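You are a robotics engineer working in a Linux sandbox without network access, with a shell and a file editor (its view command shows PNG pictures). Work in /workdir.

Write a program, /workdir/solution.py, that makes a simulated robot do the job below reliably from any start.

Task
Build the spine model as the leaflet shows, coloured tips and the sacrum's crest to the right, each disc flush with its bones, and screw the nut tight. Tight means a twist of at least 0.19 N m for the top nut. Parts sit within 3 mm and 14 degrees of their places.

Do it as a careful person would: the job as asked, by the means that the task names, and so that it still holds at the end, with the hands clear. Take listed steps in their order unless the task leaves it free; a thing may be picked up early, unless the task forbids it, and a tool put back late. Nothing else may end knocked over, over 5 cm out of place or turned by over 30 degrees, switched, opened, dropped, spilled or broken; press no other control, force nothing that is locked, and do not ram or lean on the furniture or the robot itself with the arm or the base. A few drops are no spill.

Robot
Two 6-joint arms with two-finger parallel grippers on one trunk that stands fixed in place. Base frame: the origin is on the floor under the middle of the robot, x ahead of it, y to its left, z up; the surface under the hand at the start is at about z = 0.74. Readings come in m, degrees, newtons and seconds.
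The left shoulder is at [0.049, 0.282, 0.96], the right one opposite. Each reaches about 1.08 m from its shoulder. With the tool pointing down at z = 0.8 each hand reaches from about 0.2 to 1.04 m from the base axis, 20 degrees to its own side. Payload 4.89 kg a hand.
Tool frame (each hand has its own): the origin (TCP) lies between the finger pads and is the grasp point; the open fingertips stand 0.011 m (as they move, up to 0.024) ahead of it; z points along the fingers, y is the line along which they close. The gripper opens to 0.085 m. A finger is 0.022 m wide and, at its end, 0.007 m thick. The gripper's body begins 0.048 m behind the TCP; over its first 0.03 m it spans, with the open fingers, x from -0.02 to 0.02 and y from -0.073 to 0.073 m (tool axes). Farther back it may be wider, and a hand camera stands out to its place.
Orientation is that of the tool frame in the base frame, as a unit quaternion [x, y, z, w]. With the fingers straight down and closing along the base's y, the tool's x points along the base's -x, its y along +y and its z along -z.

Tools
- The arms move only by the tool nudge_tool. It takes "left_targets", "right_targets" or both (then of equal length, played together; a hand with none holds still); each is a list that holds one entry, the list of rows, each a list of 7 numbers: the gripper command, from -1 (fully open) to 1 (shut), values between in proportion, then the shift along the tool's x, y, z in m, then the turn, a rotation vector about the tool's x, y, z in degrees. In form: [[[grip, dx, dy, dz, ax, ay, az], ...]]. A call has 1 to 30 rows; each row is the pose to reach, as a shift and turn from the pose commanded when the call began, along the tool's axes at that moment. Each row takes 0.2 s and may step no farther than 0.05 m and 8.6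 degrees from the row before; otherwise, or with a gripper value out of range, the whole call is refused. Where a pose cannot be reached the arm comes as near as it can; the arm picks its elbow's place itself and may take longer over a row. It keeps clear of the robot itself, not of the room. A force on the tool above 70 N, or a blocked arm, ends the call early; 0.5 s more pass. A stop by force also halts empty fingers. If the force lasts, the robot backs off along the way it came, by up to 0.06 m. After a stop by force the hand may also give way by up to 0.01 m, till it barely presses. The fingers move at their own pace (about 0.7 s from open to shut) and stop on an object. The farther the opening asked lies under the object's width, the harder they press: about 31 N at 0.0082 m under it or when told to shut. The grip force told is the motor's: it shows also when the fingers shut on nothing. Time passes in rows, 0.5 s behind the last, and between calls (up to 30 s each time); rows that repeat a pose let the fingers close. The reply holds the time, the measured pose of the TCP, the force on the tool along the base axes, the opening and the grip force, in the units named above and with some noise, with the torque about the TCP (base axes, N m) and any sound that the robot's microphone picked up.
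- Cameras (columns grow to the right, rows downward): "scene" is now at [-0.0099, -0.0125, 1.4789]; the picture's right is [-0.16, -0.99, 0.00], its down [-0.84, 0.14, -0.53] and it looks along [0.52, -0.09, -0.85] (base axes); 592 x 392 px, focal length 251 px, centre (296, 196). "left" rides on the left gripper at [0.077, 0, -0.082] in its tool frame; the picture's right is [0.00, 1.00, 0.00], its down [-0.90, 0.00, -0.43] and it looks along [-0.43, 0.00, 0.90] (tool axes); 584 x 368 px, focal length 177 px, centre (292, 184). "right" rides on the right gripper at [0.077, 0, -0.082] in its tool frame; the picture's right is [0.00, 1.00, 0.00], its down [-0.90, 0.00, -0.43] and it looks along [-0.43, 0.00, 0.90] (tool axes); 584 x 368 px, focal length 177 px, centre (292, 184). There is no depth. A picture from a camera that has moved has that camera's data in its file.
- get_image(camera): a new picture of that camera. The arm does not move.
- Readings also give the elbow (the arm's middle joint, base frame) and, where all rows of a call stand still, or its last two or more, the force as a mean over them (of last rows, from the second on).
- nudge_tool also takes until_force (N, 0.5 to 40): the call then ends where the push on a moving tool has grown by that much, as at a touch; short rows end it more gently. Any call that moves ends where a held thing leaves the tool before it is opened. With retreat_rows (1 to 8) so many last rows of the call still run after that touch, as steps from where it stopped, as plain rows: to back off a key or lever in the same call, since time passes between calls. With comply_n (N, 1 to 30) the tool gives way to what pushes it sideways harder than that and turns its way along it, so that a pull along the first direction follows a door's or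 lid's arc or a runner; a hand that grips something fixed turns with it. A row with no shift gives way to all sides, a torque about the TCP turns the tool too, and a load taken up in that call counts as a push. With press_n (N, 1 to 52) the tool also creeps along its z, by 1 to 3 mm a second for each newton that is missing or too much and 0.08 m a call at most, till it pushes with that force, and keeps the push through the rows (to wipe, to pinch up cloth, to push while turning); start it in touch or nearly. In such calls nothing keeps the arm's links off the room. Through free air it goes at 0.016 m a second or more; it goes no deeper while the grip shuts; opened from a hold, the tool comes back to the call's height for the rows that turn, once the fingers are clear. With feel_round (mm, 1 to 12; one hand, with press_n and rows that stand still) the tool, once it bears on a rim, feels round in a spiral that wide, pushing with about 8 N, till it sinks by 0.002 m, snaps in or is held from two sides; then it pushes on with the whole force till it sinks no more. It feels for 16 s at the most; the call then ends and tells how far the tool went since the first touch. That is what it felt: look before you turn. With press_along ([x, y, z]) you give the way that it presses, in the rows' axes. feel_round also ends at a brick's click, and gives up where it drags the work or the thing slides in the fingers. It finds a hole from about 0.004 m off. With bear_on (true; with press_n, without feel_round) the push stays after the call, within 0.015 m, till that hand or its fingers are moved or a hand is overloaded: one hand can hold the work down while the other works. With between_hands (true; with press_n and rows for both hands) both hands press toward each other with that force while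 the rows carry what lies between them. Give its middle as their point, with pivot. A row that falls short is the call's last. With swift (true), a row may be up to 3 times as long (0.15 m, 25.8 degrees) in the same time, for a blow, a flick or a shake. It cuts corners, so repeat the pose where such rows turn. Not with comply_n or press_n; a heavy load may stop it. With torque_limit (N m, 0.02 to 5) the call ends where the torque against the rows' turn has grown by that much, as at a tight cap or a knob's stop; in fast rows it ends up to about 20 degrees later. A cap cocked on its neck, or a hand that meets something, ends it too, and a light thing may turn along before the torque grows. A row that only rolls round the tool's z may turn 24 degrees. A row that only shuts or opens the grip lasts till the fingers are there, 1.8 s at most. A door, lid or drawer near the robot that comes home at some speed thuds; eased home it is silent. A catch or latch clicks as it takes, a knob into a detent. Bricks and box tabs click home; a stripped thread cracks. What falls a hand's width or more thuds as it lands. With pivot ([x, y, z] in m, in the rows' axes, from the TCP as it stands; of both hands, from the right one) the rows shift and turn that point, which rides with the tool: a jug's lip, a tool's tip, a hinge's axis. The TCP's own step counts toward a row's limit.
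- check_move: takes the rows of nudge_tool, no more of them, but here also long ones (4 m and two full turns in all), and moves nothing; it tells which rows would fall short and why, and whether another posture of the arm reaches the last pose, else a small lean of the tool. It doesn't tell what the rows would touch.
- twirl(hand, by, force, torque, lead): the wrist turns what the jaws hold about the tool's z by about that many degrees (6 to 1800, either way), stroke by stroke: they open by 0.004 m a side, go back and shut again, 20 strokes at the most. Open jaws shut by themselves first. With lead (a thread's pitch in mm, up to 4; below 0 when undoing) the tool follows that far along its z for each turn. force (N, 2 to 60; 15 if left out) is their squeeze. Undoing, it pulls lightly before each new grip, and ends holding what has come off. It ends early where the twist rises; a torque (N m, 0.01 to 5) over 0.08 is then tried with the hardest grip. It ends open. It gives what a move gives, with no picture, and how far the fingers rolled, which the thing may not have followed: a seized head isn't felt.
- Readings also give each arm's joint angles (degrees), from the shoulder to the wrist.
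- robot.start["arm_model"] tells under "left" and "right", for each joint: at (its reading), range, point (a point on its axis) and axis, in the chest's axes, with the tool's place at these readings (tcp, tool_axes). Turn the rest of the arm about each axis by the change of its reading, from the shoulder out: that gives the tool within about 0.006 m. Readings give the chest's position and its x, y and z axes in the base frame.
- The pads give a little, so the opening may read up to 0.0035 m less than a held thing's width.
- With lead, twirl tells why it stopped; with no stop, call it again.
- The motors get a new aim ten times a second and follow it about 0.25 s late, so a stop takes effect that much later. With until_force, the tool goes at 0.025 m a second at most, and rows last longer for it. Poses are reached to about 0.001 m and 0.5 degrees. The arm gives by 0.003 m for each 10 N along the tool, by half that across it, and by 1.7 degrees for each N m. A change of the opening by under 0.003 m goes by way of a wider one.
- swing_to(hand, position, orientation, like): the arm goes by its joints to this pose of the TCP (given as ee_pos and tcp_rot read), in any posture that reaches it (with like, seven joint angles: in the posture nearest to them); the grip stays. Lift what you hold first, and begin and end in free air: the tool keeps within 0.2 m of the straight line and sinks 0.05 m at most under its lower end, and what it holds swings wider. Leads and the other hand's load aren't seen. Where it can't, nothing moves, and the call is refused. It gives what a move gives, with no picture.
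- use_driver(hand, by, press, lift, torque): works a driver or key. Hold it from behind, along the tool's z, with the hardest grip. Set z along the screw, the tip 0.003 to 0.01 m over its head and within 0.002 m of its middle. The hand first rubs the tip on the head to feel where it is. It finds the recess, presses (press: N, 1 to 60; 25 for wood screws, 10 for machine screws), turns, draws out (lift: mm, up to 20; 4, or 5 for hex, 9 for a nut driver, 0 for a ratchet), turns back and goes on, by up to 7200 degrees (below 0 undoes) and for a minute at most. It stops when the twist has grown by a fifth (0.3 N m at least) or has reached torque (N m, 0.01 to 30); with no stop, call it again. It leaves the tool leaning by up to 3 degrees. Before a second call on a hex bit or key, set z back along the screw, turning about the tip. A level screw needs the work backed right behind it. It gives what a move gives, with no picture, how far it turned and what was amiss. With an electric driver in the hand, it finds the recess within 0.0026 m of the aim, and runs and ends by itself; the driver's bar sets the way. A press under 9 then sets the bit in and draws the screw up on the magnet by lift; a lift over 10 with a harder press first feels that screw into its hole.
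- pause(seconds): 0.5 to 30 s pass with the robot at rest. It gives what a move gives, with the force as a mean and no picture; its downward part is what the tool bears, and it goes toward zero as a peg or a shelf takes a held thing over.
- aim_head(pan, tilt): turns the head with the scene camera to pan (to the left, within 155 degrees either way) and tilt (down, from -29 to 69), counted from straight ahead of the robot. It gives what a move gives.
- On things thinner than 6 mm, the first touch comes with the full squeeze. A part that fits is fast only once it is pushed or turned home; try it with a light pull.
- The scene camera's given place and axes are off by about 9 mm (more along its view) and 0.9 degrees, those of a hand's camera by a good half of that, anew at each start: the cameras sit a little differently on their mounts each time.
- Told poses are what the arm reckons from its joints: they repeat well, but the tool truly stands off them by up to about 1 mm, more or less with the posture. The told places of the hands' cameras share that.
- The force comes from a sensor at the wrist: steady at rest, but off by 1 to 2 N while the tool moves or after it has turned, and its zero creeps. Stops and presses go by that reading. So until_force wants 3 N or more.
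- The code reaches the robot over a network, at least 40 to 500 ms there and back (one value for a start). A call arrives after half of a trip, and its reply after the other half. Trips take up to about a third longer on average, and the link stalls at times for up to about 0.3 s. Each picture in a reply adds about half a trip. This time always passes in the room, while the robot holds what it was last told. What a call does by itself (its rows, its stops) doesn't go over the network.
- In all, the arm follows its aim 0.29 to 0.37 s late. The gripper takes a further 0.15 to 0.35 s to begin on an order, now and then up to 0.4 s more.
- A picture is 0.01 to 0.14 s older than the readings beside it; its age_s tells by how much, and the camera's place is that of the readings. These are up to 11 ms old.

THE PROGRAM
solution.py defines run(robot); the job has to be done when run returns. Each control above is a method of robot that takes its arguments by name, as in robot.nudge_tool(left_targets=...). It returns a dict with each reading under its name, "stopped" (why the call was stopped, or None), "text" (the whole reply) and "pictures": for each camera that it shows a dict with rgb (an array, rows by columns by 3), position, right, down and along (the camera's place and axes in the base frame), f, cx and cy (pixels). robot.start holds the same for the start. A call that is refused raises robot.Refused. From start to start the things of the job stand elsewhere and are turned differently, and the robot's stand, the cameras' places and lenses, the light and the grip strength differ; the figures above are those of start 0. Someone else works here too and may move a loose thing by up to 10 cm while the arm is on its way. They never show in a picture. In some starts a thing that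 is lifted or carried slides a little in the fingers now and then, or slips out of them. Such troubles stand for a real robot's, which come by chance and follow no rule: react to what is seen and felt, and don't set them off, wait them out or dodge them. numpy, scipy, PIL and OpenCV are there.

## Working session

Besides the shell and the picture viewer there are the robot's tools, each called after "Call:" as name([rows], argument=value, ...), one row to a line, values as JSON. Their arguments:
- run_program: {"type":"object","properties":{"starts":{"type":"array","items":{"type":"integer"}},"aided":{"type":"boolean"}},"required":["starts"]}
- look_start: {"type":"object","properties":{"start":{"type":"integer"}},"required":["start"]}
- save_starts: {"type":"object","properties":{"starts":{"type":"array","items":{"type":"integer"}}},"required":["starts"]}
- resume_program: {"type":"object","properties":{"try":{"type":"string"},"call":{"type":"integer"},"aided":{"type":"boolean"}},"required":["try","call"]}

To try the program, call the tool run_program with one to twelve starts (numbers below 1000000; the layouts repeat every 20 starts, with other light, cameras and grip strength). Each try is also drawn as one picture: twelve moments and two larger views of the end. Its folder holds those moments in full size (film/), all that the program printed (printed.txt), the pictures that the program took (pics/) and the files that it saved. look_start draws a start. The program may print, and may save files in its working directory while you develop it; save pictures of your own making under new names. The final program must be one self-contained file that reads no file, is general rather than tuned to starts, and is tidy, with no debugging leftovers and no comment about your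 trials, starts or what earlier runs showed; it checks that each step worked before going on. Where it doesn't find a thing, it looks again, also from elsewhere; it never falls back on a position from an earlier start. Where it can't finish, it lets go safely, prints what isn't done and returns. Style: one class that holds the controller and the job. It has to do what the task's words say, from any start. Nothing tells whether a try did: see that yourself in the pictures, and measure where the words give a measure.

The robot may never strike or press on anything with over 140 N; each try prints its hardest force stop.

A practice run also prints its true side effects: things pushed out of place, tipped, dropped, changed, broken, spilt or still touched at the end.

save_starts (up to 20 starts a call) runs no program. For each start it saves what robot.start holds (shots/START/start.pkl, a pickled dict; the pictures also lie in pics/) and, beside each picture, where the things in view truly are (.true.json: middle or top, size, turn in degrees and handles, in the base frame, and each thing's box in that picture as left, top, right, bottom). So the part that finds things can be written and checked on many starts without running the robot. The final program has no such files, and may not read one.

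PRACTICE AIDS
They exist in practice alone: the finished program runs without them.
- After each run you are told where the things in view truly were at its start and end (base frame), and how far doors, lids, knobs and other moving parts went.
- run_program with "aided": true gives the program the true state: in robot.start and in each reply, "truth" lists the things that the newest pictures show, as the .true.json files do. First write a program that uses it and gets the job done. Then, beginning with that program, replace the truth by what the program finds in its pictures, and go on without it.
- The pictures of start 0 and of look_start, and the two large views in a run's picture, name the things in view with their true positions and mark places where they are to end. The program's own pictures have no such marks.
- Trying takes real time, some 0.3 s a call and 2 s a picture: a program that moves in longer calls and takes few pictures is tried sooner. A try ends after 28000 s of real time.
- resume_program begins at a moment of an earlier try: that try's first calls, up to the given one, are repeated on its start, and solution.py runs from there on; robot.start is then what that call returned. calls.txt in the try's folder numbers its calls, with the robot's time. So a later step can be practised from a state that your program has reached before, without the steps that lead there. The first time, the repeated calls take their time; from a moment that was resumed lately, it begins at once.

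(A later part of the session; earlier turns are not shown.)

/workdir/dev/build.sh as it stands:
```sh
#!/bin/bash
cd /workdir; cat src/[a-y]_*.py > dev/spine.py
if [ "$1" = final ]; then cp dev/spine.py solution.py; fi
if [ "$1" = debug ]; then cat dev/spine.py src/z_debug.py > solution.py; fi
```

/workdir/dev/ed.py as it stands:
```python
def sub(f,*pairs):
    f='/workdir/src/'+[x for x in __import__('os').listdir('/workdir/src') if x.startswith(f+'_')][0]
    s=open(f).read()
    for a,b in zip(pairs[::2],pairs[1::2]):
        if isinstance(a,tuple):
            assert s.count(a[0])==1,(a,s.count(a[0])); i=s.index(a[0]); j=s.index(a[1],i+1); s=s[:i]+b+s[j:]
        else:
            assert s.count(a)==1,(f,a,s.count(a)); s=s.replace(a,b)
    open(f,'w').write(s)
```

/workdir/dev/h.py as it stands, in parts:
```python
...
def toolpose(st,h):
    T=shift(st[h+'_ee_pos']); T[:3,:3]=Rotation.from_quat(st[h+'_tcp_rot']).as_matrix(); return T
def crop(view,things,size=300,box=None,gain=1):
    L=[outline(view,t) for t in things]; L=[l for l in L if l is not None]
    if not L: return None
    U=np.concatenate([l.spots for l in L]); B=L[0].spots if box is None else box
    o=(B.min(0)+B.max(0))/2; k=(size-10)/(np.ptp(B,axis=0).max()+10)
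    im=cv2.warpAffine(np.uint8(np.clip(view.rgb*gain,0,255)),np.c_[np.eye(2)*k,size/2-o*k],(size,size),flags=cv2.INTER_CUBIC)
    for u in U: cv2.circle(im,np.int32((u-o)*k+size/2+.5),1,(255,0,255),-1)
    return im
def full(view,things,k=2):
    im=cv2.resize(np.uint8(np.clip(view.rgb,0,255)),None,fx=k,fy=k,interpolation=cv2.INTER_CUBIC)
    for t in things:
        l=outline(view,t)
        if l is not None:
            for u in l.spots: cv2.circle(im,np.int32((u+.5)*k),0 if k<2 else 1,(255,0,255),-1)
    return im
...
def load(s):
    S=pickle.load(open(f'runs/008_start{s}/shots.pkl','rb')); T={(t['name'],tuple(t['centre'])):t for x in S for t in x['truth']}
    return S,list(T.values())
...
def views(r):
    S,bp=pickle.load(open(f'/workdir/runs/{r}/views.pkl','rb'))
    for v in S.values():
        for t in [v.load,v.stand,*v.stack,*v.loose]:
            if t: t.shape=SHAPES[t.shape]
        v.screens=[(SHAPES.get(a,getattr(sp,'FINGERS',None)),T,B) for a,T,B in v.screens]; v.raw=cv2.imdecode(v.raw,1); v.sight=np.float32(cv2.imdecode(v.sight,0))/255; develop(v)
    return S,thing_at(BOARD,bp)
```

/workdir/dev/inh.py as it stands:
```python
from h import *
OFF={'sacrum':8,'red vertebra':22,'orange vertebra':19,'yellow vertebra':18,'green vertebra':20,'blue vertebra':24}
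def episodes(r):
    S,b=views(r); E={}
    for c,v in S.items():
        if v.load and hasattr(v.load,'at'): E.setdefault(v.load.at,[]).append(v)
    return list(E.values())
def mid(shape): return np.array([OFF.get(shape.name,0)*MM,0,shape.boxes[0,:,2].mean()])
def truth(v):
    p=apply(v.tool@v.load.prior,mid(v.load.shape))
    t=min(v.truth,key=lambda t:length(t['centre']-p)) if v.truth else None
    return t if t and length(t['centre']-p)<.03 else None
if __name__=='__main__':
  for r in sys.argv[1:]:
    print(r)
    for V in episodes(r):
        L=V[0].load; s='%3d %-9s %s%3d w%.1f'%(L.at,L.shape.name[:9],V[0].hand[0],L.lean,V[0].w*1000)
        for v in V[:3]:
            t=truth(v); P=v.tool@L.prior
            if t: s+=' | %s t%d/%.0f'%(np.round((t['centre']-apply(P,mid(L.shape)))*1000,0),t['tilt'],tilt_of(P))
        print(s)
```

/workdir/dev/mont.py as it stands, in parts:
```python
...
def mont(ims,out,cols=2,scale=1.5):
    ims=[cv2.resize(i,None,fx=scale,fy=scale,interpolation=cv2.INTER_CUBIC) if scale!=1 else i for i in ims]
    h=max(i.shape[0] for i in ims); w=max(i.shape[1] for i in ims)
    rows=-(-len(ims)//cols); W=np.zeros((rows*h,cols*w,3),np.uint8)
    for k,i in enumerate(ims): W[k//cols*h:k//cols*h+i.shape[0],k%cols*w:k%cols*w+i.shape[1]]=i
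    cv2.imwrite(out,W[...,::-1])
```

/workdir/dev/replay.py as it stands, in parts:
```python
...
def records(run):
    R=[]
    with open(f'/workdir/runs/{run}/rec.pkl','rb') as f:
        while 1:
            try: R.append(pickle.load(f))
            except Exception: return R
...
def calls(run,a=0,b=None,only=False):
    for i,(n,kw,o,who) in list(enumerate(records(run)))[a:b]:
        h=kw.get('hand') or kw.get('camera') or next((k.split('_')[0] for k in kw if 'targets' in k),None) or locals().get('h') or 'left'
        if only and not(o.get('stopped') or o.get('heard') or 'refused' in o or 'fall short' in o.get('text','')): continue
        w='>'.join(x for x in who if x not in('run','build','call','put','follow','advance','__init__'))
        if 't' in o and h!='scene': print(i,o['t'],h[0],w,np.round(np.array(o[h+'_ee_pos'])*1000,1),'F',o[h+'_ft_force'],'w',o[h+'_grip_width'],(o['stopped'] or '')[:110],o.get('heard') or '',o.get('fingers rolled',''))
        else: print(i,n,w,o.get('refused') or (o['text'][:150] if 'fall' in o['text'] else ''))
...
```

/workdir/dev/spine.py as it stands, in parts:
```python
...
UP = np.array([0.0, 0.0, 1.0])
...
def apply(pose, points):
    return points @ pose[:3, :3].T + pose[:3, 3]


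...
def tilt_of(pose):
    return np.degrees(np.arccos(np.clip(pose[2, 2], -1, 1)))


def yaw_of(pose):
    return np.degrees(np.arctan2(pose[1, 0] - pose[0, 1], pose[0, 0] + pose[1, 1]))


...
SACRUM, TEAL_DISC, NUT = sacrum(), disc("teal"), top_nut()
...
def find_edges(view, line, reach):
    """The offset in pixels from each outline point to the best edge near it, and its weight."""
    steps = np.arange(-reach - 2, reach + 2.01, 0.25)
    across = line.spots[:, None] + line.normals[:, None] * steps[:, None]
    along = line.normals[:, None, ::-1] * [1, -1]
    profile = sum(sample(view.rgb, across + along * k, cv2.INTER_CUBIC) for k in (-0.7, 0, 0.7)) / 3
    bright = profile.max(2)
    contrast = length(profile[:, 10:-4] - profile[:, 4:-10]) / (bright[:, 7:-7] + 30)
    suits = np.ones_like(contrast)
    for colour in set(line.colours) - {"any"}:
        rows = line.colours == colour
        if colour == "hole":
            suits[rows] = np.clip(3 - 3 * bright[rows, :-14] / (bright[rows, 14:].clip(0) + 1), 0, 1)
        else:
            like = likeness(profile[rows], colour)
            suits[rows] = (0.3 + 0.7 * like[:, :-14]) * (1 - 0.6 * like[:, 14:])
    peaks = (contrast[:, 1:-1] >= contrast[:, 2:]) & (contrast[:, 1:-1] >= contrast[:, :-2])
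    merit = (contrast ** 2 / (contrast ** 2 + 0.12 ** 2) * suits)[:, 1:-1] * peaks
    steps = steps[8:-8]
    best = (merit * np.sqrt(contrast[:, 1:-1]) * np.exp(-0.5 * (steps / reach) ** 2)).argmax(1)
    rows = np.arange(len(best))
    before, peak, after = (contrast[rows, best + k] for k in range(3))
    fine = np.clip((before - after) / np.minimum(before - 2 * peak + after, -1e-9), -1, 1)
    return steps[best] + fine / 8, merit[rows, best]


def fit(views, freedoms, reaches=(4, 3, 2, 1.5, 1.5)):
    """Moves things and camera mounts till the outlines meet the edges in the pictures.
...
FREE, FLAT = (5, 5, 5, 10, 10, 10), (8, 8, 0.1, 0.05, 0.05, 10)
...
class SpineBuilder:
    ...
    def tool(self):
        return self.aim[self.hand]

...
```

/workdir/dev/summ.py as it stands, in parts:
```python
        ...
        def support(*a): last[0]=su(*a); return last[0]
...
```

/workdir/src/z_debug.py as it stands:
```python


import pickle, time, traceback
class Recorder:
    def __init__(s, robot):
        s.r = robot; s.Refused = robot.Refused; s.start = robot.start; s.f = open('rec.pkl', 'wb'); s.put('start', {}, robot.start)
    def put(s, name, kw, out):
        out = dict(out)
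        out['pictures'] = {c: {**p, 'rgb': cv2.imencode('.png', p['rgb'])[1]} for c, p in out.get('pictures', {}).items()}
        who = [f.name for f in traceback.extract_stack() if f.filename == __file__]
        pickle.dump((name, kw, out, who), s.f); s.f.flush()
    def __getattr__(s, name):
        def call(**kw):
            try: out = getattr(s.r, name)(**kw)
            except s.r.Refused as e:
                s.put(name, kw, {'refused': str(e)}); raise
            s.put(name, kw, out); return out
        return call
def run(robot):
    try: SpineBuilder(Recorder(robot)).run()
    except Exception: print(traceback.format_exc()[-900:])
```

```bash
cd /workdir/dev; export OMP_NUM_THREADS=1; python - <<'E'
from inh import *
for r in ['013_start3','013_start9']:
    for V in episodes(r):
        L=V[0].load; s='%3d %-9s %s%3d w%.1f'%(L.at,L.shape.name[:9],V[0].hand[0],L.lean,V[0].w*1000)
        for v in V[:3]:
            t=truth(v); P=v.tool@L.prior
            e=(t['centre']-apply(P,mid(L.shape)))*1000
            y=v.tool[:3,1]; f=np.cross(y,UP)
            s+=' | side %4.1f fwd %4.1f yaw %4.1f'%(e@y,e@f,(t['yaw']-yaw_of(P)+90)%180-90)
        print(s)
E
```

```text
 71 sacrum    l 48 w47.9 | side -1.9 fwd  0.3 yaw  0.7 | side -1.6 fwd -0.4 yaw  0.8 | side -1.2 fwd -0.1 yaw -0.0
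128 teal disc l 48 w32.9 | side  4.1 fwd -0.2 yaw  0.8 | side  3.9 fwd  0.5 yaw  2.5 | side  3.4 fwd  0.4 yaw  2.5
173 red verte r 51 w50.8 | side -0.2 fwd  0.2 yaw -0.2 | side -0.0 fwd  0.6 yaw  0.2 | side -0.0 fwd  0.3 yaw  0.2
216 red disc  r 48 w32.9 | side  2.7 fwd -1.6 yaw -1.2 | side  2.2 fwd -1.5 yaw -0.6 | side  1.9 fwd -1.6 yaw -0.6
257 orange ve l 25 w48.6 | side  0.9 fwd  1.3 yaw  5.0 | side  1.2 fwd  1.2 yaw  4.3 | side  1.2 fwd  1.4 yaw  4.3
293 teal disc l 48 w32.9 | side  2.6 fwd  0.9 yaw  0.3 | side  1.5 fwd  1.0 yaw  0.4 | side  2.0 fwd  0.9 yaw  0.3
351 yellow ve r 48 w46.5 | side -1.6 fwd -0.8 yaw -0.7 | side -0.0 fwd -0.7 yaw -2.1 | side -0.5 fwd -1.1 yaw -2.1
392 teal disc l 48 w32.9 | side -2.7 fwd -1.4 yaw  3.1 | side -2.9 fwd -1.1 yaw  5.6 | side -2.2 fwd -1.4 yaw  5.6
442 green ver l  0 w44.4 | side -0.1 fwd -0.9 yaw  0.5 | side -1.8 fwd -0.5 yaw  4.1 | side -1.1 fwd  0.0 yaw  4.1
494 teal disc l 48 w45.8 | side  0.4 fwd -1.8 yaw  1.8 | side  0.5 fwd -1.4 yaw  2.1 | side -0.5 fwd -2.0 yaw  2.0
536 blue vert r 25 w41.6 | side  0.7 fwd -0.6 yaw  1.9 | side  0.0 fwd -0.6 yaw  2.1 | side  0.7 fwd -0.8 yaw  2.1
582 top nut   r  0 w25.5 | side  0.6 fwd  0.4 yaw -11.8 | side -0.0 fwd  0.3 yaw -11.6 | side -0.0 fwd -0.5 yaw -11.7
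 74 sacrum    r 48 w7.3 | side  0.1 fwd  0.1 yaw -0.3 | side -0.7 fwd  0.7 yaw -0.3 | side  0.3 fwd  1.0 yaw -0.4
129 teal disc r 48 w32.7 | side -0.2 fwd  0.6 yaw  1.4 | side -0.1 fwd -0.3 yaw  1.5 | side  0.1 fwd  0.1 yaw  1.5
171 red verte r 51 w50.8 | side -0.7 fwd  1.0 yaw  1.5 | side -0.7 fwd  0.8 yaw  0.9 | side -0.9 fwd  0.9 yaw  1.3
212 red disc  r 48 w32.7 | side -0.4 fwd -1.5 yaw -2.9 | side  0.7 fwd -1.0 yaw -2.6 | side  0.6 fwd -0.9 yaw -2.6
251 orange ve l 25 w48.9 | side  0.6 fwd -0.5 yaw  1.0 | side  0.9 fwd -0.3 yaw  1.2 | side  0.4 fwd -1.1 yaw  1.2
292 teal disc r 48 w32.7 | side  0.2 fwd -0.1 yaw  1.1 | side -0.2 fwd  0.6 yaw  1.0 | side  0.4 fwd  0.8 yaw  1.0
328 yellow ve r 25 w46.4 | side -0.4 fwd  0.5 yaw  0.1 | side -0.7 fwd -0.3 yaw -0.8 | side -0.1 fwd  0.0 yaw -0.8
369 teal disc r 48 w32.7 | side  0.4 fwd  0.2 yaw  0.9 | side  0.1 fwd -0.2 yaw  1.3 | side  0.2 fwd -0.8 yaw  1.3
407 green ver l  0 w44.3 | side  0.7 fwd  0.3 yaw -2.8 | side  0.1 fwd  0.6 yaw -1.2 | side  0.5 fwd  0.7 yaw -1.2
444 teal disc l 48 w45.9 | side -0.6 fwd -1.5 yaw  0.2 | side  0.4 fwd -1.1 yaw  0.3 | side -0.1 fwd -0.6 yaw -0.5
491 blue vert r 25 w41.6 | side  1.2 fwd  0.5 yaw  1.1 | side  1.9 fwd  0.4 yaw  1.3 | side  1.9 fwd  0.1 yaw  1.3
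534 top nut   r  0 w25.9 | side  1.8 fwd  1.0 yaw -19.4 | side  0.6 fwd -0.0 yaw -19.6 | side  1.5 fwd -0.1 yaw -19.6
```

```bash
cd /workdir/dev; export OMP_NUM_THREADS=1; python - <<'E'
from replay import *
for r in ['013_start3','013_start14']:
    R=records(r)
    last=0
    for i,x in enumerate(R):
        if x[3][-5:-3]==['thread','glide'] and (x[2].get('stopped') or last==i-1):
            if last!=i-1:
                h='left' if 'left_targets' in x[1] else 'right'; o=R[i-1][2]; print('--',i-1,np.array(o[h+'_ee_pos'])*1000,o[h+'_ft_force'],o[h+'_moment'])
            o=x[2]; print(i,np.array(o[h+'_ee_pos'])*1000,o[h+'_ft_force'],o[h+'_moment'],o[h+'_grip_width'],(o['stopped'] or '')[:20]); last=i
E
```

```text
-- 103 [ 457.9  -22.8 1039.7] [-0.2, -0.4, -0.7] [0.03, 0.06, 0.04]
104 [457.5 -22.6 986.4] [-1.1, 0.7, -6.2] [-0.38, -0.14, -0.07] 0.0479 stopped in row 14 (l
105 [457.3 -23.6 956.3] [-1.7, 1.5, -4.2] [-0.24, 0.03, 0.01] 0.0479 stopped in row 9 (le
106 [457.8 -22.2 954. ] [-1.5, 0.2, -5.4] [-0.28, -0.05, 0.01] 0.0479 stopped in row 3 (le
107 [458.  -23.1 953.1] [-1.2, -0.4, -6.2] [-0.49, -0.03, -0.04] 0.0479 stopped in row 3 (le
-- 142 [ 456.   -12.5 1047. ] [0.1, 0.0, 0.4] [0.01, 0.04, -0.01]
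143 [ 456.   -12.1 1045.3] [0.4, -0.1, -0.9] [-0.01, -0.1, 0.0] 0.0329 stopped in row 4 (le
-- 145 [ 455.1   -9.4 1030.6] [3.0, 0.3, 1.0] [-0.02, -0.09, -0.02]
146 [ 455.5   -9.6 1029.6] [2.7, 0.3, -0.8] [-0.01, -0.01, 0.0] 0.0329 stopped in row 3 (le
147 [ 455.5   -9.6 1028.7] [2.6, -0.1, -0.4] [0.0, -0.14, -0.01] 0.0329 stopped in row 3 (le
148 [ 455.4   -9.7 1027.9] [2.1, -0.2, -0.4] [0.07, -0.09, 0.07] 0.0329 stopped in row 3 (le
149 [454.9  -9.7 882.2] [8.0, -3.4, 3.9] [-0.06, -0.17, 0.06] 0.0329 
150 [455.3  -9.5 867.6] [9.1, -2.7, 4.8] [-0.11, -0.18, -0.05] 0.0329 
-- 323 [ 460.8  -11.6 1024.9] [0.6, -0.6, 0.2] [-0.05, 0.0, -0.04]
324 [ 460.3  -11.9 1017. ] [-1.2, -0.5, -6.8] [-0.01, -0.05, -0.08] 0.0329 stopped in row 5 (le
325 [ 460.4  -11.6 1006.9] [-1.2, -0.6, -6.8] [0.08, -0.05, -0.04] 0.0329 stopped in row 6 (le
326 [461.  -11.8 993.7] [-1.4, -0.2, -8.1] [0.02, -0.06, -0.09] 0.0329 stopped in row 6 (le
327 [460.7 -11.6 983.4] [-1.2, -0.2, -7.8] [0.01, -0.03, -0.06] 0.0329 stopped in row 6 (le
-- 102 [ 554.5  -22.  1037.8] [-0.5, -0.3, -1.1] [0.03, -0.02, 0.02]
103 [ 555.   -21.9 1027.6] [1.0, 0.5, -6.7] [-0.12, 0.26, -0.14] 0.048 stopped in row 4 (le
104 [ 555.   -22.  1028.2] [0.5, -0.4, -2.6] [-0.01, 0.07, -0.03] 0.048 stopped in row 4 (le
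105 [ 555.4  -22.1 1022.5] [-0.1, -0.4, -3.6] [0.0, 0.02, 0.04] 0.048 stopped in row 4 (le
106 [555.4 -21.9 874.4] [6.0, -0.2, 2.5] [-0.09, 0.3, -0.18] 0.048 
107 [555.5 -21.8 815.1] [5.4, -1.6, 1.2] [0.04, 0.01, -0.01] 0.048 
-- 412 [ 562.5  -17.4 1025.1] [-0.1, -2.7, 0.6] [-0.05, 0.05, 0.02]
413 [ 562.2  -17.3 1019.7] [-0.1, 0.8, -1.0] [-0.17, 0.05, 0.02] 0.0326 stopped in row 4 (le
414 [ 562.1  -17.3 1019.4] [-0.7, 0.9, 0.2] [-0.14, 0.03, 0.05] 0.0326 stopped in row 3 (le
415 [ 562.1  -17.3 1019.3] [-0.6, -0.3, 0.3] [0.02, 0.0, 0.12] 0.0326 stopped in row 3 (le
416 [ 562.2  -17.1 1016.7] [-1.4, 0.7, -5.3] [-0.17, 0.04, 0.05] 0.0333 stopped in row 3 (le
-- 489 [ 564.8   -3.8 1018.1] [0.4, -0.5, 0.0] [0.07, 0.02, -0.05]
490 [ 564.6   -3.7 1008.6] [0.1, 1.2, -7.1] [-0.04, 0.06, 0.02] 0.0454 stopped in row 5 (le
491 [ 564.5   -3.7 1007. ] [0.1, 0.3, -4.8] [0.24, 0.05, 0.03] 0.0454 stopped in row 3 (le
492 [ 564.3   -3.7 1005.6] [-1.1, 1.6, -3.9] [0.06, -0.05, 0.12] 0.0454 stopped in row 2 (le
493 [ 564.5   -3.5 1002.8] [-1.2, 3.4, 5.8] [0.05, 0.07, 0.0] 0.0454 
```

```bash
cd /workdir/dev; export OMP_NUM_THREADS=1; cat > inh2.py <<'E'
from inh import *
from replay import records
def data(r):
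    S,b=views(r); R=records(r); out=[]; E={}
    for c,v in S.items():
        if v.load and hasattr(v.load,'at'): E.setdefault(v.load.at,[]).append(v)
    for V in E.values():
        if V[0].load.shape is NUT or len(V)<3: continue
        c=V[-1].call; nxt=min(k for k in S if k>c)
        ps=[i for i in range(c,nxt) if 'feel_past' in R[i][3]]
        if not ps or R[ps[-1]][2]['stopped']: continue
        T=toolpose(R[ps[-1]][2],V[0].hand)
        out.append(Record(V=V,T=T,rod=apply(S[nxt].stand.pose,UP*.25),n=len(ps),run=r[4:]))
        for v in V: v.maps={}
    return out
def err(e,pose):
    P=e.T@pose; d=(P[:3,3]-e.rod)*1000; y=e.T[:3,1]; f=np.cross(y,UP)
    t=truth(e.V[-1]); Q=e.V[-1].tool@pose
    return np.array([d@y,d@f,(t['yaw']-yaw_of(Q)+90)%180-90,(apply(Q,mid(e.V[0].load.shape))[2]-t['centre'][2])*1000,tilt_of(Q)-t['tilt']])
def held(e,pose): return Record(shape=e.V[0].load.shape,pose=pose,held=True)
E
python - <<'E'
from inh2 import *
D=sum([data('013_start%d'%s) for s in (0,3,9,14)],[])
fe=sp.find_edges
import inspect
src=inspect.getsource(sp.find_edges)
def variant(name,f):
    X=[];Sx=[]
    for e in D:
        t=held(e,e.V[0].load.prior); f(e,t); X.append(err(e,t.pose)); Sx.append(support(e.V[-2:],t)[0])
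    X=np.array(X); disc=np.array(['disc' in e.V[0].load.shape.name for e in D]); Sx=np.array(Sx)
    print('%-14s'%name,'disc rms',np.sqrt((X[disc]**2).mean(0)),'max',abs(X[disc]).max(0)[:3],'S %.2f %.2f'%(Sx[disc].mean(),Sx[disc].min()),'| bone',np.sqrt((X[~disc]**2).mean(0)),'max',abs(X[~disc]).max(0)[:3],'S %.2f %.2f'%(Sx[~disc].mean(),Sx[~disc].min()),'hit',(abs(X[:,:2]).max(1)<.8).mean().round(2))
    return X
for rule in ('dark','both'):
    if rule=='both':
        exec(src.replace("np.clip(3 - 3 * bright[rows, :-14] / (bright[rows, 14:].clip(0) + 1), 0, 1)","np.clip(abs(3 - 3 * bright[rows, :-14] / (bright[rows, 14:].clip(0) + 1)), 0, 1)"),sp.__dict__)
    print(rule)
    variant('prior',lambda e,t:0)
    R=(5,4,3,2,1.5,1.5)
    variant('z1 2v',lambda e,t:fit(e.V[-2:],[(t,(2,2,1,.02,.02,1))],R))
    variant('z.02 2v',lambda e,t:fit(e.V[-2:],[(t,(2,2,.02,.02,.02,1))],R))
    variant('z.02 1v',lambda e,t:fit(e.V[-1:],[(t,(2,2,.02,.02,.02,1))],R))
    variant('z.1 3v',lambda e,t:fit(e.V[-3:],[(t,(2,2,.1,.02,.02,1))],R))
    variant('free 2v',lambda e,t:fit(e.V[-2:],[(t,FREE)],R))
E
```

```text
dark
prior          disc rms [1.642 1.59  1.853 0.613 0.912] max [5.291 5.316 5.614] S 0.40 0.15 | bone [1.062 1.048 1.495 0.63  0.993] max [2.739 2.799 4.281] S 0.44 0.21 hit 0.23
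z1 2v          disc rms [0.397 1.031 1.485 1.373 0.912] max [0.931 3.98  4.038] S 0.68 0.49 | bone [0.539 0.52  0.403 0.749 0.992] max [1.702 1.376 0.901] S 0.75 0.64 hit 0.84
z.02 2v        disc rms [0.516 1.025 1.538 0.59  0.912] max [1.423 3.853 3.924] S 0.64 0.43 | bone [0.539 0.525 0.42  0.628 0.992] max [1.772 1.549 1.035] S 0.74 0.64 hit 0.84
z.02 1v        disc rms [0.545 1.035 1.6   0.591 0.912] max [1.738 3.886 4.177] S 0.62 0.40 | bone [0.568 0.492 0.438 0.63  0.992] max [1.886 1.375 1.045] S 0.73 0.61 hit 0.82
z.1 3v         disc rms [0.729 1.029 1.378 0.564 0.912] max [2.14  4.024 3.562] S 0.60 0.27 | bone [0.532 0.551 0.787 0.541 0.993] max [1.583 1.636 3.317] S 0.70 0.37 hit 0.73
free 2v        disc rms [0.674 1.219 1.137 2.073 5.817] max [1.294 4.584 2.713] S 0.70 0.59 | bone [0.568 1.088 0.31  1.169 1.667] max [1.822 3.932 0.803] S 0.77 0.66 hit 0.73
both
prior          disc rms [1.642 1.59  1.853 0.613 0.912] max [5.291 5.316 5.614] S 0.45 0.17 | bone [1.062 1.048 1.495 0.63  0.993] max [2.739 2.799 4.281] S 0.44 0.21 hit 0.23
z1 2v          disc rms [0.411 1.022 1.47  1.271 0.912] max [1.036 3.759 3.938] S 0.73 0.56 | bone [0.539 0.518 0.407 0.748 0.992] max [1.703 1.373 0.898] S 0.75 0.64 hit 0.84
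z.02 2v        disc rms [0.49  1.02  1.563 0.591 0.912] max [1.383 3.643 3.895] S 0.69 0.50 | bone [0.539 0.526 0.421 0.628 0.992] max [1.772 1.55  1.037] S 0.74 0.64 hit 0.82
z.02 1v        disc rms [0.511 1.036 1.643 0.592 0.912] max [1.511 3.718 4.398] S 0.68 0.47 | bone [0.569 0.491 0.438 0.63  0.992] max [1.888 1.375 1.045] S 0.73 0.61 hit 0.82
z.1 3v         disc rms [0.707 1.047 1.459 0.564 0.912] max [2.129 3.894 3.81 ] S 0.64 0.29 | bone [0.531 0.551 0.787 0.542 0.993] max [1.582 1.637 3.315] S 0.70 0.36 hit 0.73
free 2v        disc rms [0.535 1.248 1.067 2.622 6.198] max [1.074 4.704 2.572] S 0.76 0.66 | bone [0.565 1.09  0.306 1.178 1.668] max [1.836 3.932 0.789] S 0.77 0.66 hit 0.75
```

```bash
cd /workdir/dev; export OMP_NUM_THREADS=1; python - <<'E'
from ed import sub
sub('c',"suits[rows] = np.clip(3 - 3 * bright[rows, :-14] / (bright[rows, 14:].clip(0) + 1), 0, 1)","suits[rows] = abs(3 - 3 * bright[rows, :-14] / (bright[rows, 14:].clip(0) + 1)).clip(0, 1)")
E
./build.sh; python - <<'E'
from inh2 import *
D=sum([data('013_start%d'%s) for s in (0,3,9,14)],[])
R=(5,4,3,2,1.5,1.5); ims=[]
for e in D:
    L=e.V[0].load
    if 'vert' in L.shape.name: continue
    s='%-8s %3d %-6s %2d'%(e.run,L.at,L.shape.name[:6],L.lean)
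    for k,sp_ in enumerate([(2,2,.02,.02,.02,1),(2,2,3,.02,.02,1),FREE]):
        t=held(e,L.prior); fit(e.V[-2:],[(t,sp_)],R); sc=support(e.V[-2:],t)[0]; s+=' | %.2f %s'%(sc,' '.join('%4.1f'%x for x in err(e,t.pose)))
        if k==0 and sc<.64: ims.append(crop(e.V[-1],[t],gain=1.3))
    print(s)
import inspect; print(inspect.signature(mont)); pickle.dump(ims,open('/tmp/ims.pkl','wb'))
E
cat mont.py
```

```text
start0    73 sacrum 48 | 0.64  0.3 -0.1  0.2  0.4  0.0 | 0.64  0.3 -0.1  0.1  0.3  0.0 | 0.66 -0.0  3.9 -0.1  0.8  4.6
start0   112 teal d 48 | 0.70 -0.2  0.1  0.9  0.4 -0.2 | 0.76 -0.2 -0.0  0.5 -1.3 -0.2 | 0.78 -0.5 -0.4  0.1 -1.8  1.5
start0   188 red di 48 | 0.77  0.5  0.1  1.3  0.7  0.4 | 0.82  0.4 -0.0  0.8 -1.0  0.4 | 0.86  0.3 -0.6  1.1 -1.3  5.1
start0   261 teal d 48 | 0.74  0.1 -0.1  1.6 -0.4  0.2 | 0.77  0.1 -0.2  1.8 -1.3  0.2 | 0.78 -0.8 -0.7  1.0 -1.5  9.0
start0   337 teal d 48 | 0.62 -0.2  1.1  1.7 -0.0  0.8 | 0.61 -0.2  1.0  1.5 -0.4  0.8 | 0.68  0.2 -0.0  0.2 -1.9  4.4
start0   492 teal d 48 | 0.75  0.4  0.7  0.4  0.3 -0.4 | 0.78  0.2  0.6  0.7 -1.2 -0.4 | 0.78 -0.1 -0.6  0.5 -1.8  6.2
start3    71 sacrum 48 | 0.72 -1.8 -0.4  0.1  0.3  0.1 | 0.78 -1.7 -1.1 -0.1 -1.4  0.1 | 0.82 -0.4 -2.2 -0.2 -2.0 -1.6
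start3   128 teal d 48 | 0.50 -1.4  1.7  1.8  1.2 -2.6 | 0.66 -1.0  1.3  2.4 -3.9 -2.6 | 0.66 -0.0  0.7  1.4 -5.0  3.7
start3   216 red di 48 | 0.76 -0.5  0.1 -0.1  1.1 -0.3 | 0.80 -0.5  0.1 -0.2 -1.4 -0.3 | 0.82  0.5 -0.4  0.2 -1.3  7.4
start3   293 teal d 48 | 0.67 -0.4  0.7  0.3  1.1 -0.3 | 0.68 -0.4  0.8 -0.1 -0.3 -0.3 | 0.67 -0.1 -0.7  2.6 -3.4 10.6
start3   392 teal d 48 | 0.66 -0.4  0.5  3.9 -0.1  1.8 | 0.66 -0.4  0.5  4.0 -0.2  1.8 | 0.73  0.5  0.3 -1.0  0.7  9.0
start3   494 teal d 48 | 0.71  0.5 -0.4  2.0  1.0  0.2 | 0.81  0.5 -0.9  0.9 -1.8  0.2 | 0.80  0.7 -1.3  0.5 -2.1  4.1
start9    74 sacrum 48 | 0.68 -0.8 -1.3  0.1 -0.2  0.2 | 0.68 -0.8 -1.4  0.1 -0.4  0.2 | 0.70 -0.7 -0.3  0.2 -0.3 -1.0
start9   129 teal d 48 | 0.72 -0.4 -0.6  1.5  0.7  0.3 | 0.73 -0.4 -0.7  1.3  0.1  0.3 | 0.74 -1.0 -0.6  1.4  0.2 -2.3
start9   212 red di 48 | 0.70 -0.5  0.1 -2.1  0.1 -0.1 | 0.82 -0.3 -0.4 -1.0 -2.9 -0.1 | 0.86  0.3 -1.1  0.4 -3.7  4.8
start9   292 teal d 48 | 0.77  0.1  0.1  1.8 -0.4  0.2 | 0.76  0.3 -0.1  1.3 -2.2  0.2 | 0.78  1.1 -0.5  0.2 -2.8  6.6
start9   369 teal d 48 | 0.81 -0.3 -0.2  1.6  0.1  0.2 | 0.81 -0.3 -0.2  1.6 -0.3  0.2 | 0.81 -0.7 -0.3  2.1 -0.2  3.4
start9   444 teal d 48 | 0.72  0.2  0.7  0.5  0.6 -0.7 | 0.72  0.1  0.7  0.7  0.0 -0.7 | 0.71 -0.3  0.5  0.5 -0.0  4.8
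start14   73 sacrum 48 | 0.73 -0.0  0.9  1.0 -0.4 -3.8 | 0.72  0.1  0.6  0.9 -1.2 -3.8 | 0.75  1.8 -1.0  0.4 -2.2 -1.7
start14  128 teal d 48 | 0.70  0.6 -3.6 -1.0 -0.1 -0.6 | 0.71  0.6 -3.8 -0.9 -2.2 -0.6 | 0.75  0.2 -4.7 -0.6 -3.2  5.8
start14  231 red di 48 | 0.58  0.3  0.4  0.4  0.3  0.2 | 0.83 -0.1  0.3 -0.2 -3.5  0.2 | 0.84 -0.3 -0.1 -0.4 -4.1  4.3
start14  311 teal d 48 | 0.55  0.2  0.6 -0.9  0.1  0.1 | 0.67 -0.1 -0.0 -0.1 -3.6  0.1 | 0.75 -0.4 -1.6  0.3 -5.1 12.0
start14  396 teal d 25 | 0.65 -0.7 -0.8  1.9  0.4  0.8 | 0.65 -0.4 -0.5  1.2 -1.3  0.8 | 0.69  0.6 -0.3  1.7 -2.3 -4.7
start14  474 teal d 48 | 0.78 -0.3  0.1  0.0 -0.2 -1.9 | 0.78 -0.3  0.0 -0.2 -1.0 -1.9 | 0.79 -0.4 -0.1  0.0 -0.9 -0.3
(ims, out, cols=2, scale=1.5)
import sys,pickle,numpy as np,cv2
def mont(ims,out,cols=2,scale=1.5):
    ims=[cv2.resize(i,None,fx=scale,fy=scale,interpolation=cv2.INTER_CUBIC) if scale!=1 else i for i in ims]
    h=max(i.shape[0] for i in ims); w=max(i.shape[1] for i in ims)
    rows=-(-len(ims)//cols); W=np.zeros((rows*h,cols*w,3),np.uint8)
    for k,i in enumerate(ims): W[k//cols*h:k//cols*h+i.shape[0],k%cols*w:k%cols*w+i.shape[1]]=i
    cv2.imwrite(out,W[...,::-1])
```

```bash
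cd /workdir/dev; export OMP_NUM_THREADS=1; python - <<'E'
from inh2 import *
for s in (0,3,9,14):
    D=data('013_start%d'%s)
    print(s,' '.join('%s%d(%.1f %.1f)'%(e.V[0].hand[0],e.V[0].load.lean,*(e.rod[:2]*1000)) for e in D))
e=D[1]
S,b=views('013_start14'); nxt=min(k for k in S if k>e.V[-1].call)
print([v.call for v in e.V],[[ (t['centre'],t['yaw'],t['tilt']) for t in v.truth if 'stand' in t['name']] for v in e.V+[S[nxt]]])
mont([full(v,[S[nxt].stand,held(e,e.V[0].load.prior)]) for v in e.V[-2:]],'/tmp/a.png',1,1)
from replay import calls
calls('013_start14',139,166)
E
```

```text
0 r48(464.9 -63.9) r48(465.2 -63.4) r48(464.9 -63.3) r48(465.5 -63.4) r51(465.1 -63.6) r48(464.6 -63.5) r25(464.7 -63.5) l48(463.8 -63.3) l48(463.3 -63.4) l48(463.5 -63.8) r25(463.0 -63.6)
3 l48(464.0 -14.4) l48(464.9 -13.2) r51(464.6 -12.6) r48(465.5 -12.6) l25(464.4 -13.1) l48(464.2 -13.2) r48(464.7 -11.9) l48(463.8 -13.2) l0(463.5 -13.0) l48(463.3 -13.3) r25(463.7 -12.9)
9 r48(464.5 -113.9) r48(465.3 -113.6) r51(464.9 -113.8) r48(465.2 -113.7) l25(465.3 -113.7) r48(465.3 -113.8) r25(465.1 -113.5) r48(465.3 -113.8) l0(465.2 -114.3) l48(466.2 -114.1) r25(464.9 -113.5)
14 l48(564.2 -12.1) l48(564.2 -12.0) r51(564.7 -12.1) r48(564.6 -11.6) l25(564.0 -12.6) r48(564.4 -11.6) r51(564.5 -12.2) l25(563.9 -12.3) l48(563.9 -12.2) l48(563.8 -12.4) l48(564.1 -12.4)
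[130, 135, 139] [[([0.565, -0.025, 0.884], -90.0, 0)], [([0.565, -0.025, 0.884], -90.0, 0)], [([0.565, -0.025, 0.884], -90.0, 0)], [([0.565, -0.025, 0.884], -90.0, 0)]]
139 get_image thread>line_up>look 
140 261.5 l thread>line_up>glide [ 556.   -11.9 1064.1] F [-0.8, -0.1, 3.5] w 0.0326   
141 263.5 l thread>line_up>glide [ 556.7  -12.4 1049.6] F [-0.4, 0.8, 0.7] w 0.0326   
142 266.5 l thread>feel_past [ 556.1  -12.1 1044.8] F [0.2, -0.6, 0.8] w 0.0326 stopped in row 11 (left hand): the force on the tool changed by as much as was asked; the commanded pose now l  
143 269.5 l thread>feel_past [ 555.5  -13.2 1044.8] F [-0.3, 0.3, 0.8] w 0.0326 stopped in row 10 (left hand): the force on the tool changed by as much as was asked; the commanded pose now l  
144 272.7 l thread>feel_past [ 559.1  -12.  1042.9] F [1.9, -0.8, -0.7] w 0.0326 stopped in row 12 (left hand): the force on the tool changed by as much as was asked; the commanded pose now l  
145 275.7 l thread>feel_past [ 554.5  -11.  1044.9] F [-0.4, -0.3, 1.0] w 0.0326 stopped in row 10 (left hand): the force on the tool changed by as much as was asked; the commanded pose now l  
146 278.7 l thread>feel_past [ 556.9  -14.4 1044.9] F [0.4, 1.2, 0.7] w 0.0326 stopped in row 10 (left hand): the force on the tool changed by as much as was asked; the commanded pose now l  
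147 281.9 l thread>feel_past [ 558.3  -10.5 1043.6] F [0.0, -1.7, 0.9] w 0.0326 stopped in row 11 (left hand): the force on the tool changed by as much as was asked; the commanded pose now l  
148 285.0 l thread>feel_past [ 553.   -12.1 1044.9] F [0.7, 0.2, 0.7] w 0.0326 stopped in row 11 (left hand): the force on the tool changed by as much as was asked; the commanded pose now l  
149 288.7 l thread>feel_past [ 559.9  -13.2 1037.8] F [0.0, 0.2, -0.3] w 0.0326   
150 290.5 l thread>glide [ 560.1  -13.4 1031.8] F [-0.4, 0.0, 0.2] w 0.0326   
151 293.2 l thread>feel_past [ 560.4  -13.3 1026.2] F [0.8, 0.7, -0.7] w 0.0326 stopped in row 9 (left hand): the force on the tool changed by as much as was asked; the commanded pose now li  
152 295.9 l thread>feel_past [ 559.1  -13.7 1027.7] F [1.1, -0.2, 0.3] w 0.0326 stopped in row 9 (left hand): the force on the tool changed by as much as was asked; the commanded pose now li  
153 298.8 l thread>feel_past [ 559.5  -13.5 1027.7] F [0.7, 0.6, 0.7] w 0.0326 stopped in row 10 (left hand): the force on the tool changed by as much as was asked; the commanded pose now l  
154 301.6 l thread>feel_past [ 559.4  -13.6 1027.5] F [0.9, -0.1, 0.7] w 0.0326 stopped in row 10 (left hand): the force on the tool changed by as much as was asked; the commanded pose now l  
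155 304.1 l thread>feel_past [ 559.1  -13.9 1028. ] F [0.1, 0.7, 0.5] w 0.0326 stopped in row 8 (left hand): the force on the tool changed by as much as was asked; the commanded pose now li  
156 306.9 l thread>feel_past [ 560.1  -13.2 1026.8] F [0.7, 2.0, 0.2] w 0.0326 stopped in row 10 (left hand): the force on the tool changed by as much as was asked; the commanded pose now l  
157 309.7 l thread>feel_past [ 559.2  -14.2 1027.8] F [0.1, 0.1, 1.4] w 0.0326 stopped in row 10 (left hand): the force on the tool changed by as much as was asked; the commanded pose now l  
158 312.5 l thread>feel_past [ 559.9  -14.  1027.5] F [0.5, 0.0, 0.1] w 0.0326 stopped in row 10 (left hand): the force on the tool changed by as much as was asked; the commanded pose now l  
159 315.4 l thread>feel_past [ 559.8  -13.1 1026.7] F [1.1, 0.1, 0.1] w 0.0326 stopped in row 10 (left hand): the force on the tool changed by as much as was asked; the commanded pose now l  
160 317.7 l thread>feel_past [ 559.4  -14.2 1029.5] F [0.4, 0.9, -0.7] w 0.0326 stopped in row 7 (left hand): the force on the tool changed by as much as was asked; the commanded pose now li  
161 320.6 l thread>feel_past [ 559.9  -13.5 1027. ] F [0.5, 0.3, 0.6] w 0.0326 stopped in row 10 (left hand): the force on the tool changed by as much as was asked; the commanded pose now l  
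162 323.2 l thread>feel_past [ 559.3  -14.1 1027.8] F [1.3, -0.1, 0.8] w 0.0326 stopped in row 9 (left hand): the force on the tool changed by as much as was asked; the commanded pose now li  
163 325.8 l thread>feel_past [ 559.3  -14.4 1028. ] F [0.4, 1.2, 0.1] w 0.0326 stopped in row 9 (left hand): the force on the tool changed by as much as was asked; the commanded pose now li  
164 329.4 l thread>feel_past [ 560.3  -12.9 1020.1] F [0.3, -0.2, 0.6] w 0.0326   
165 336.4 l thread>glide [560.9 -12.7 875.1] F [0.1, 0.0, -0.6] w 0.0326   
```

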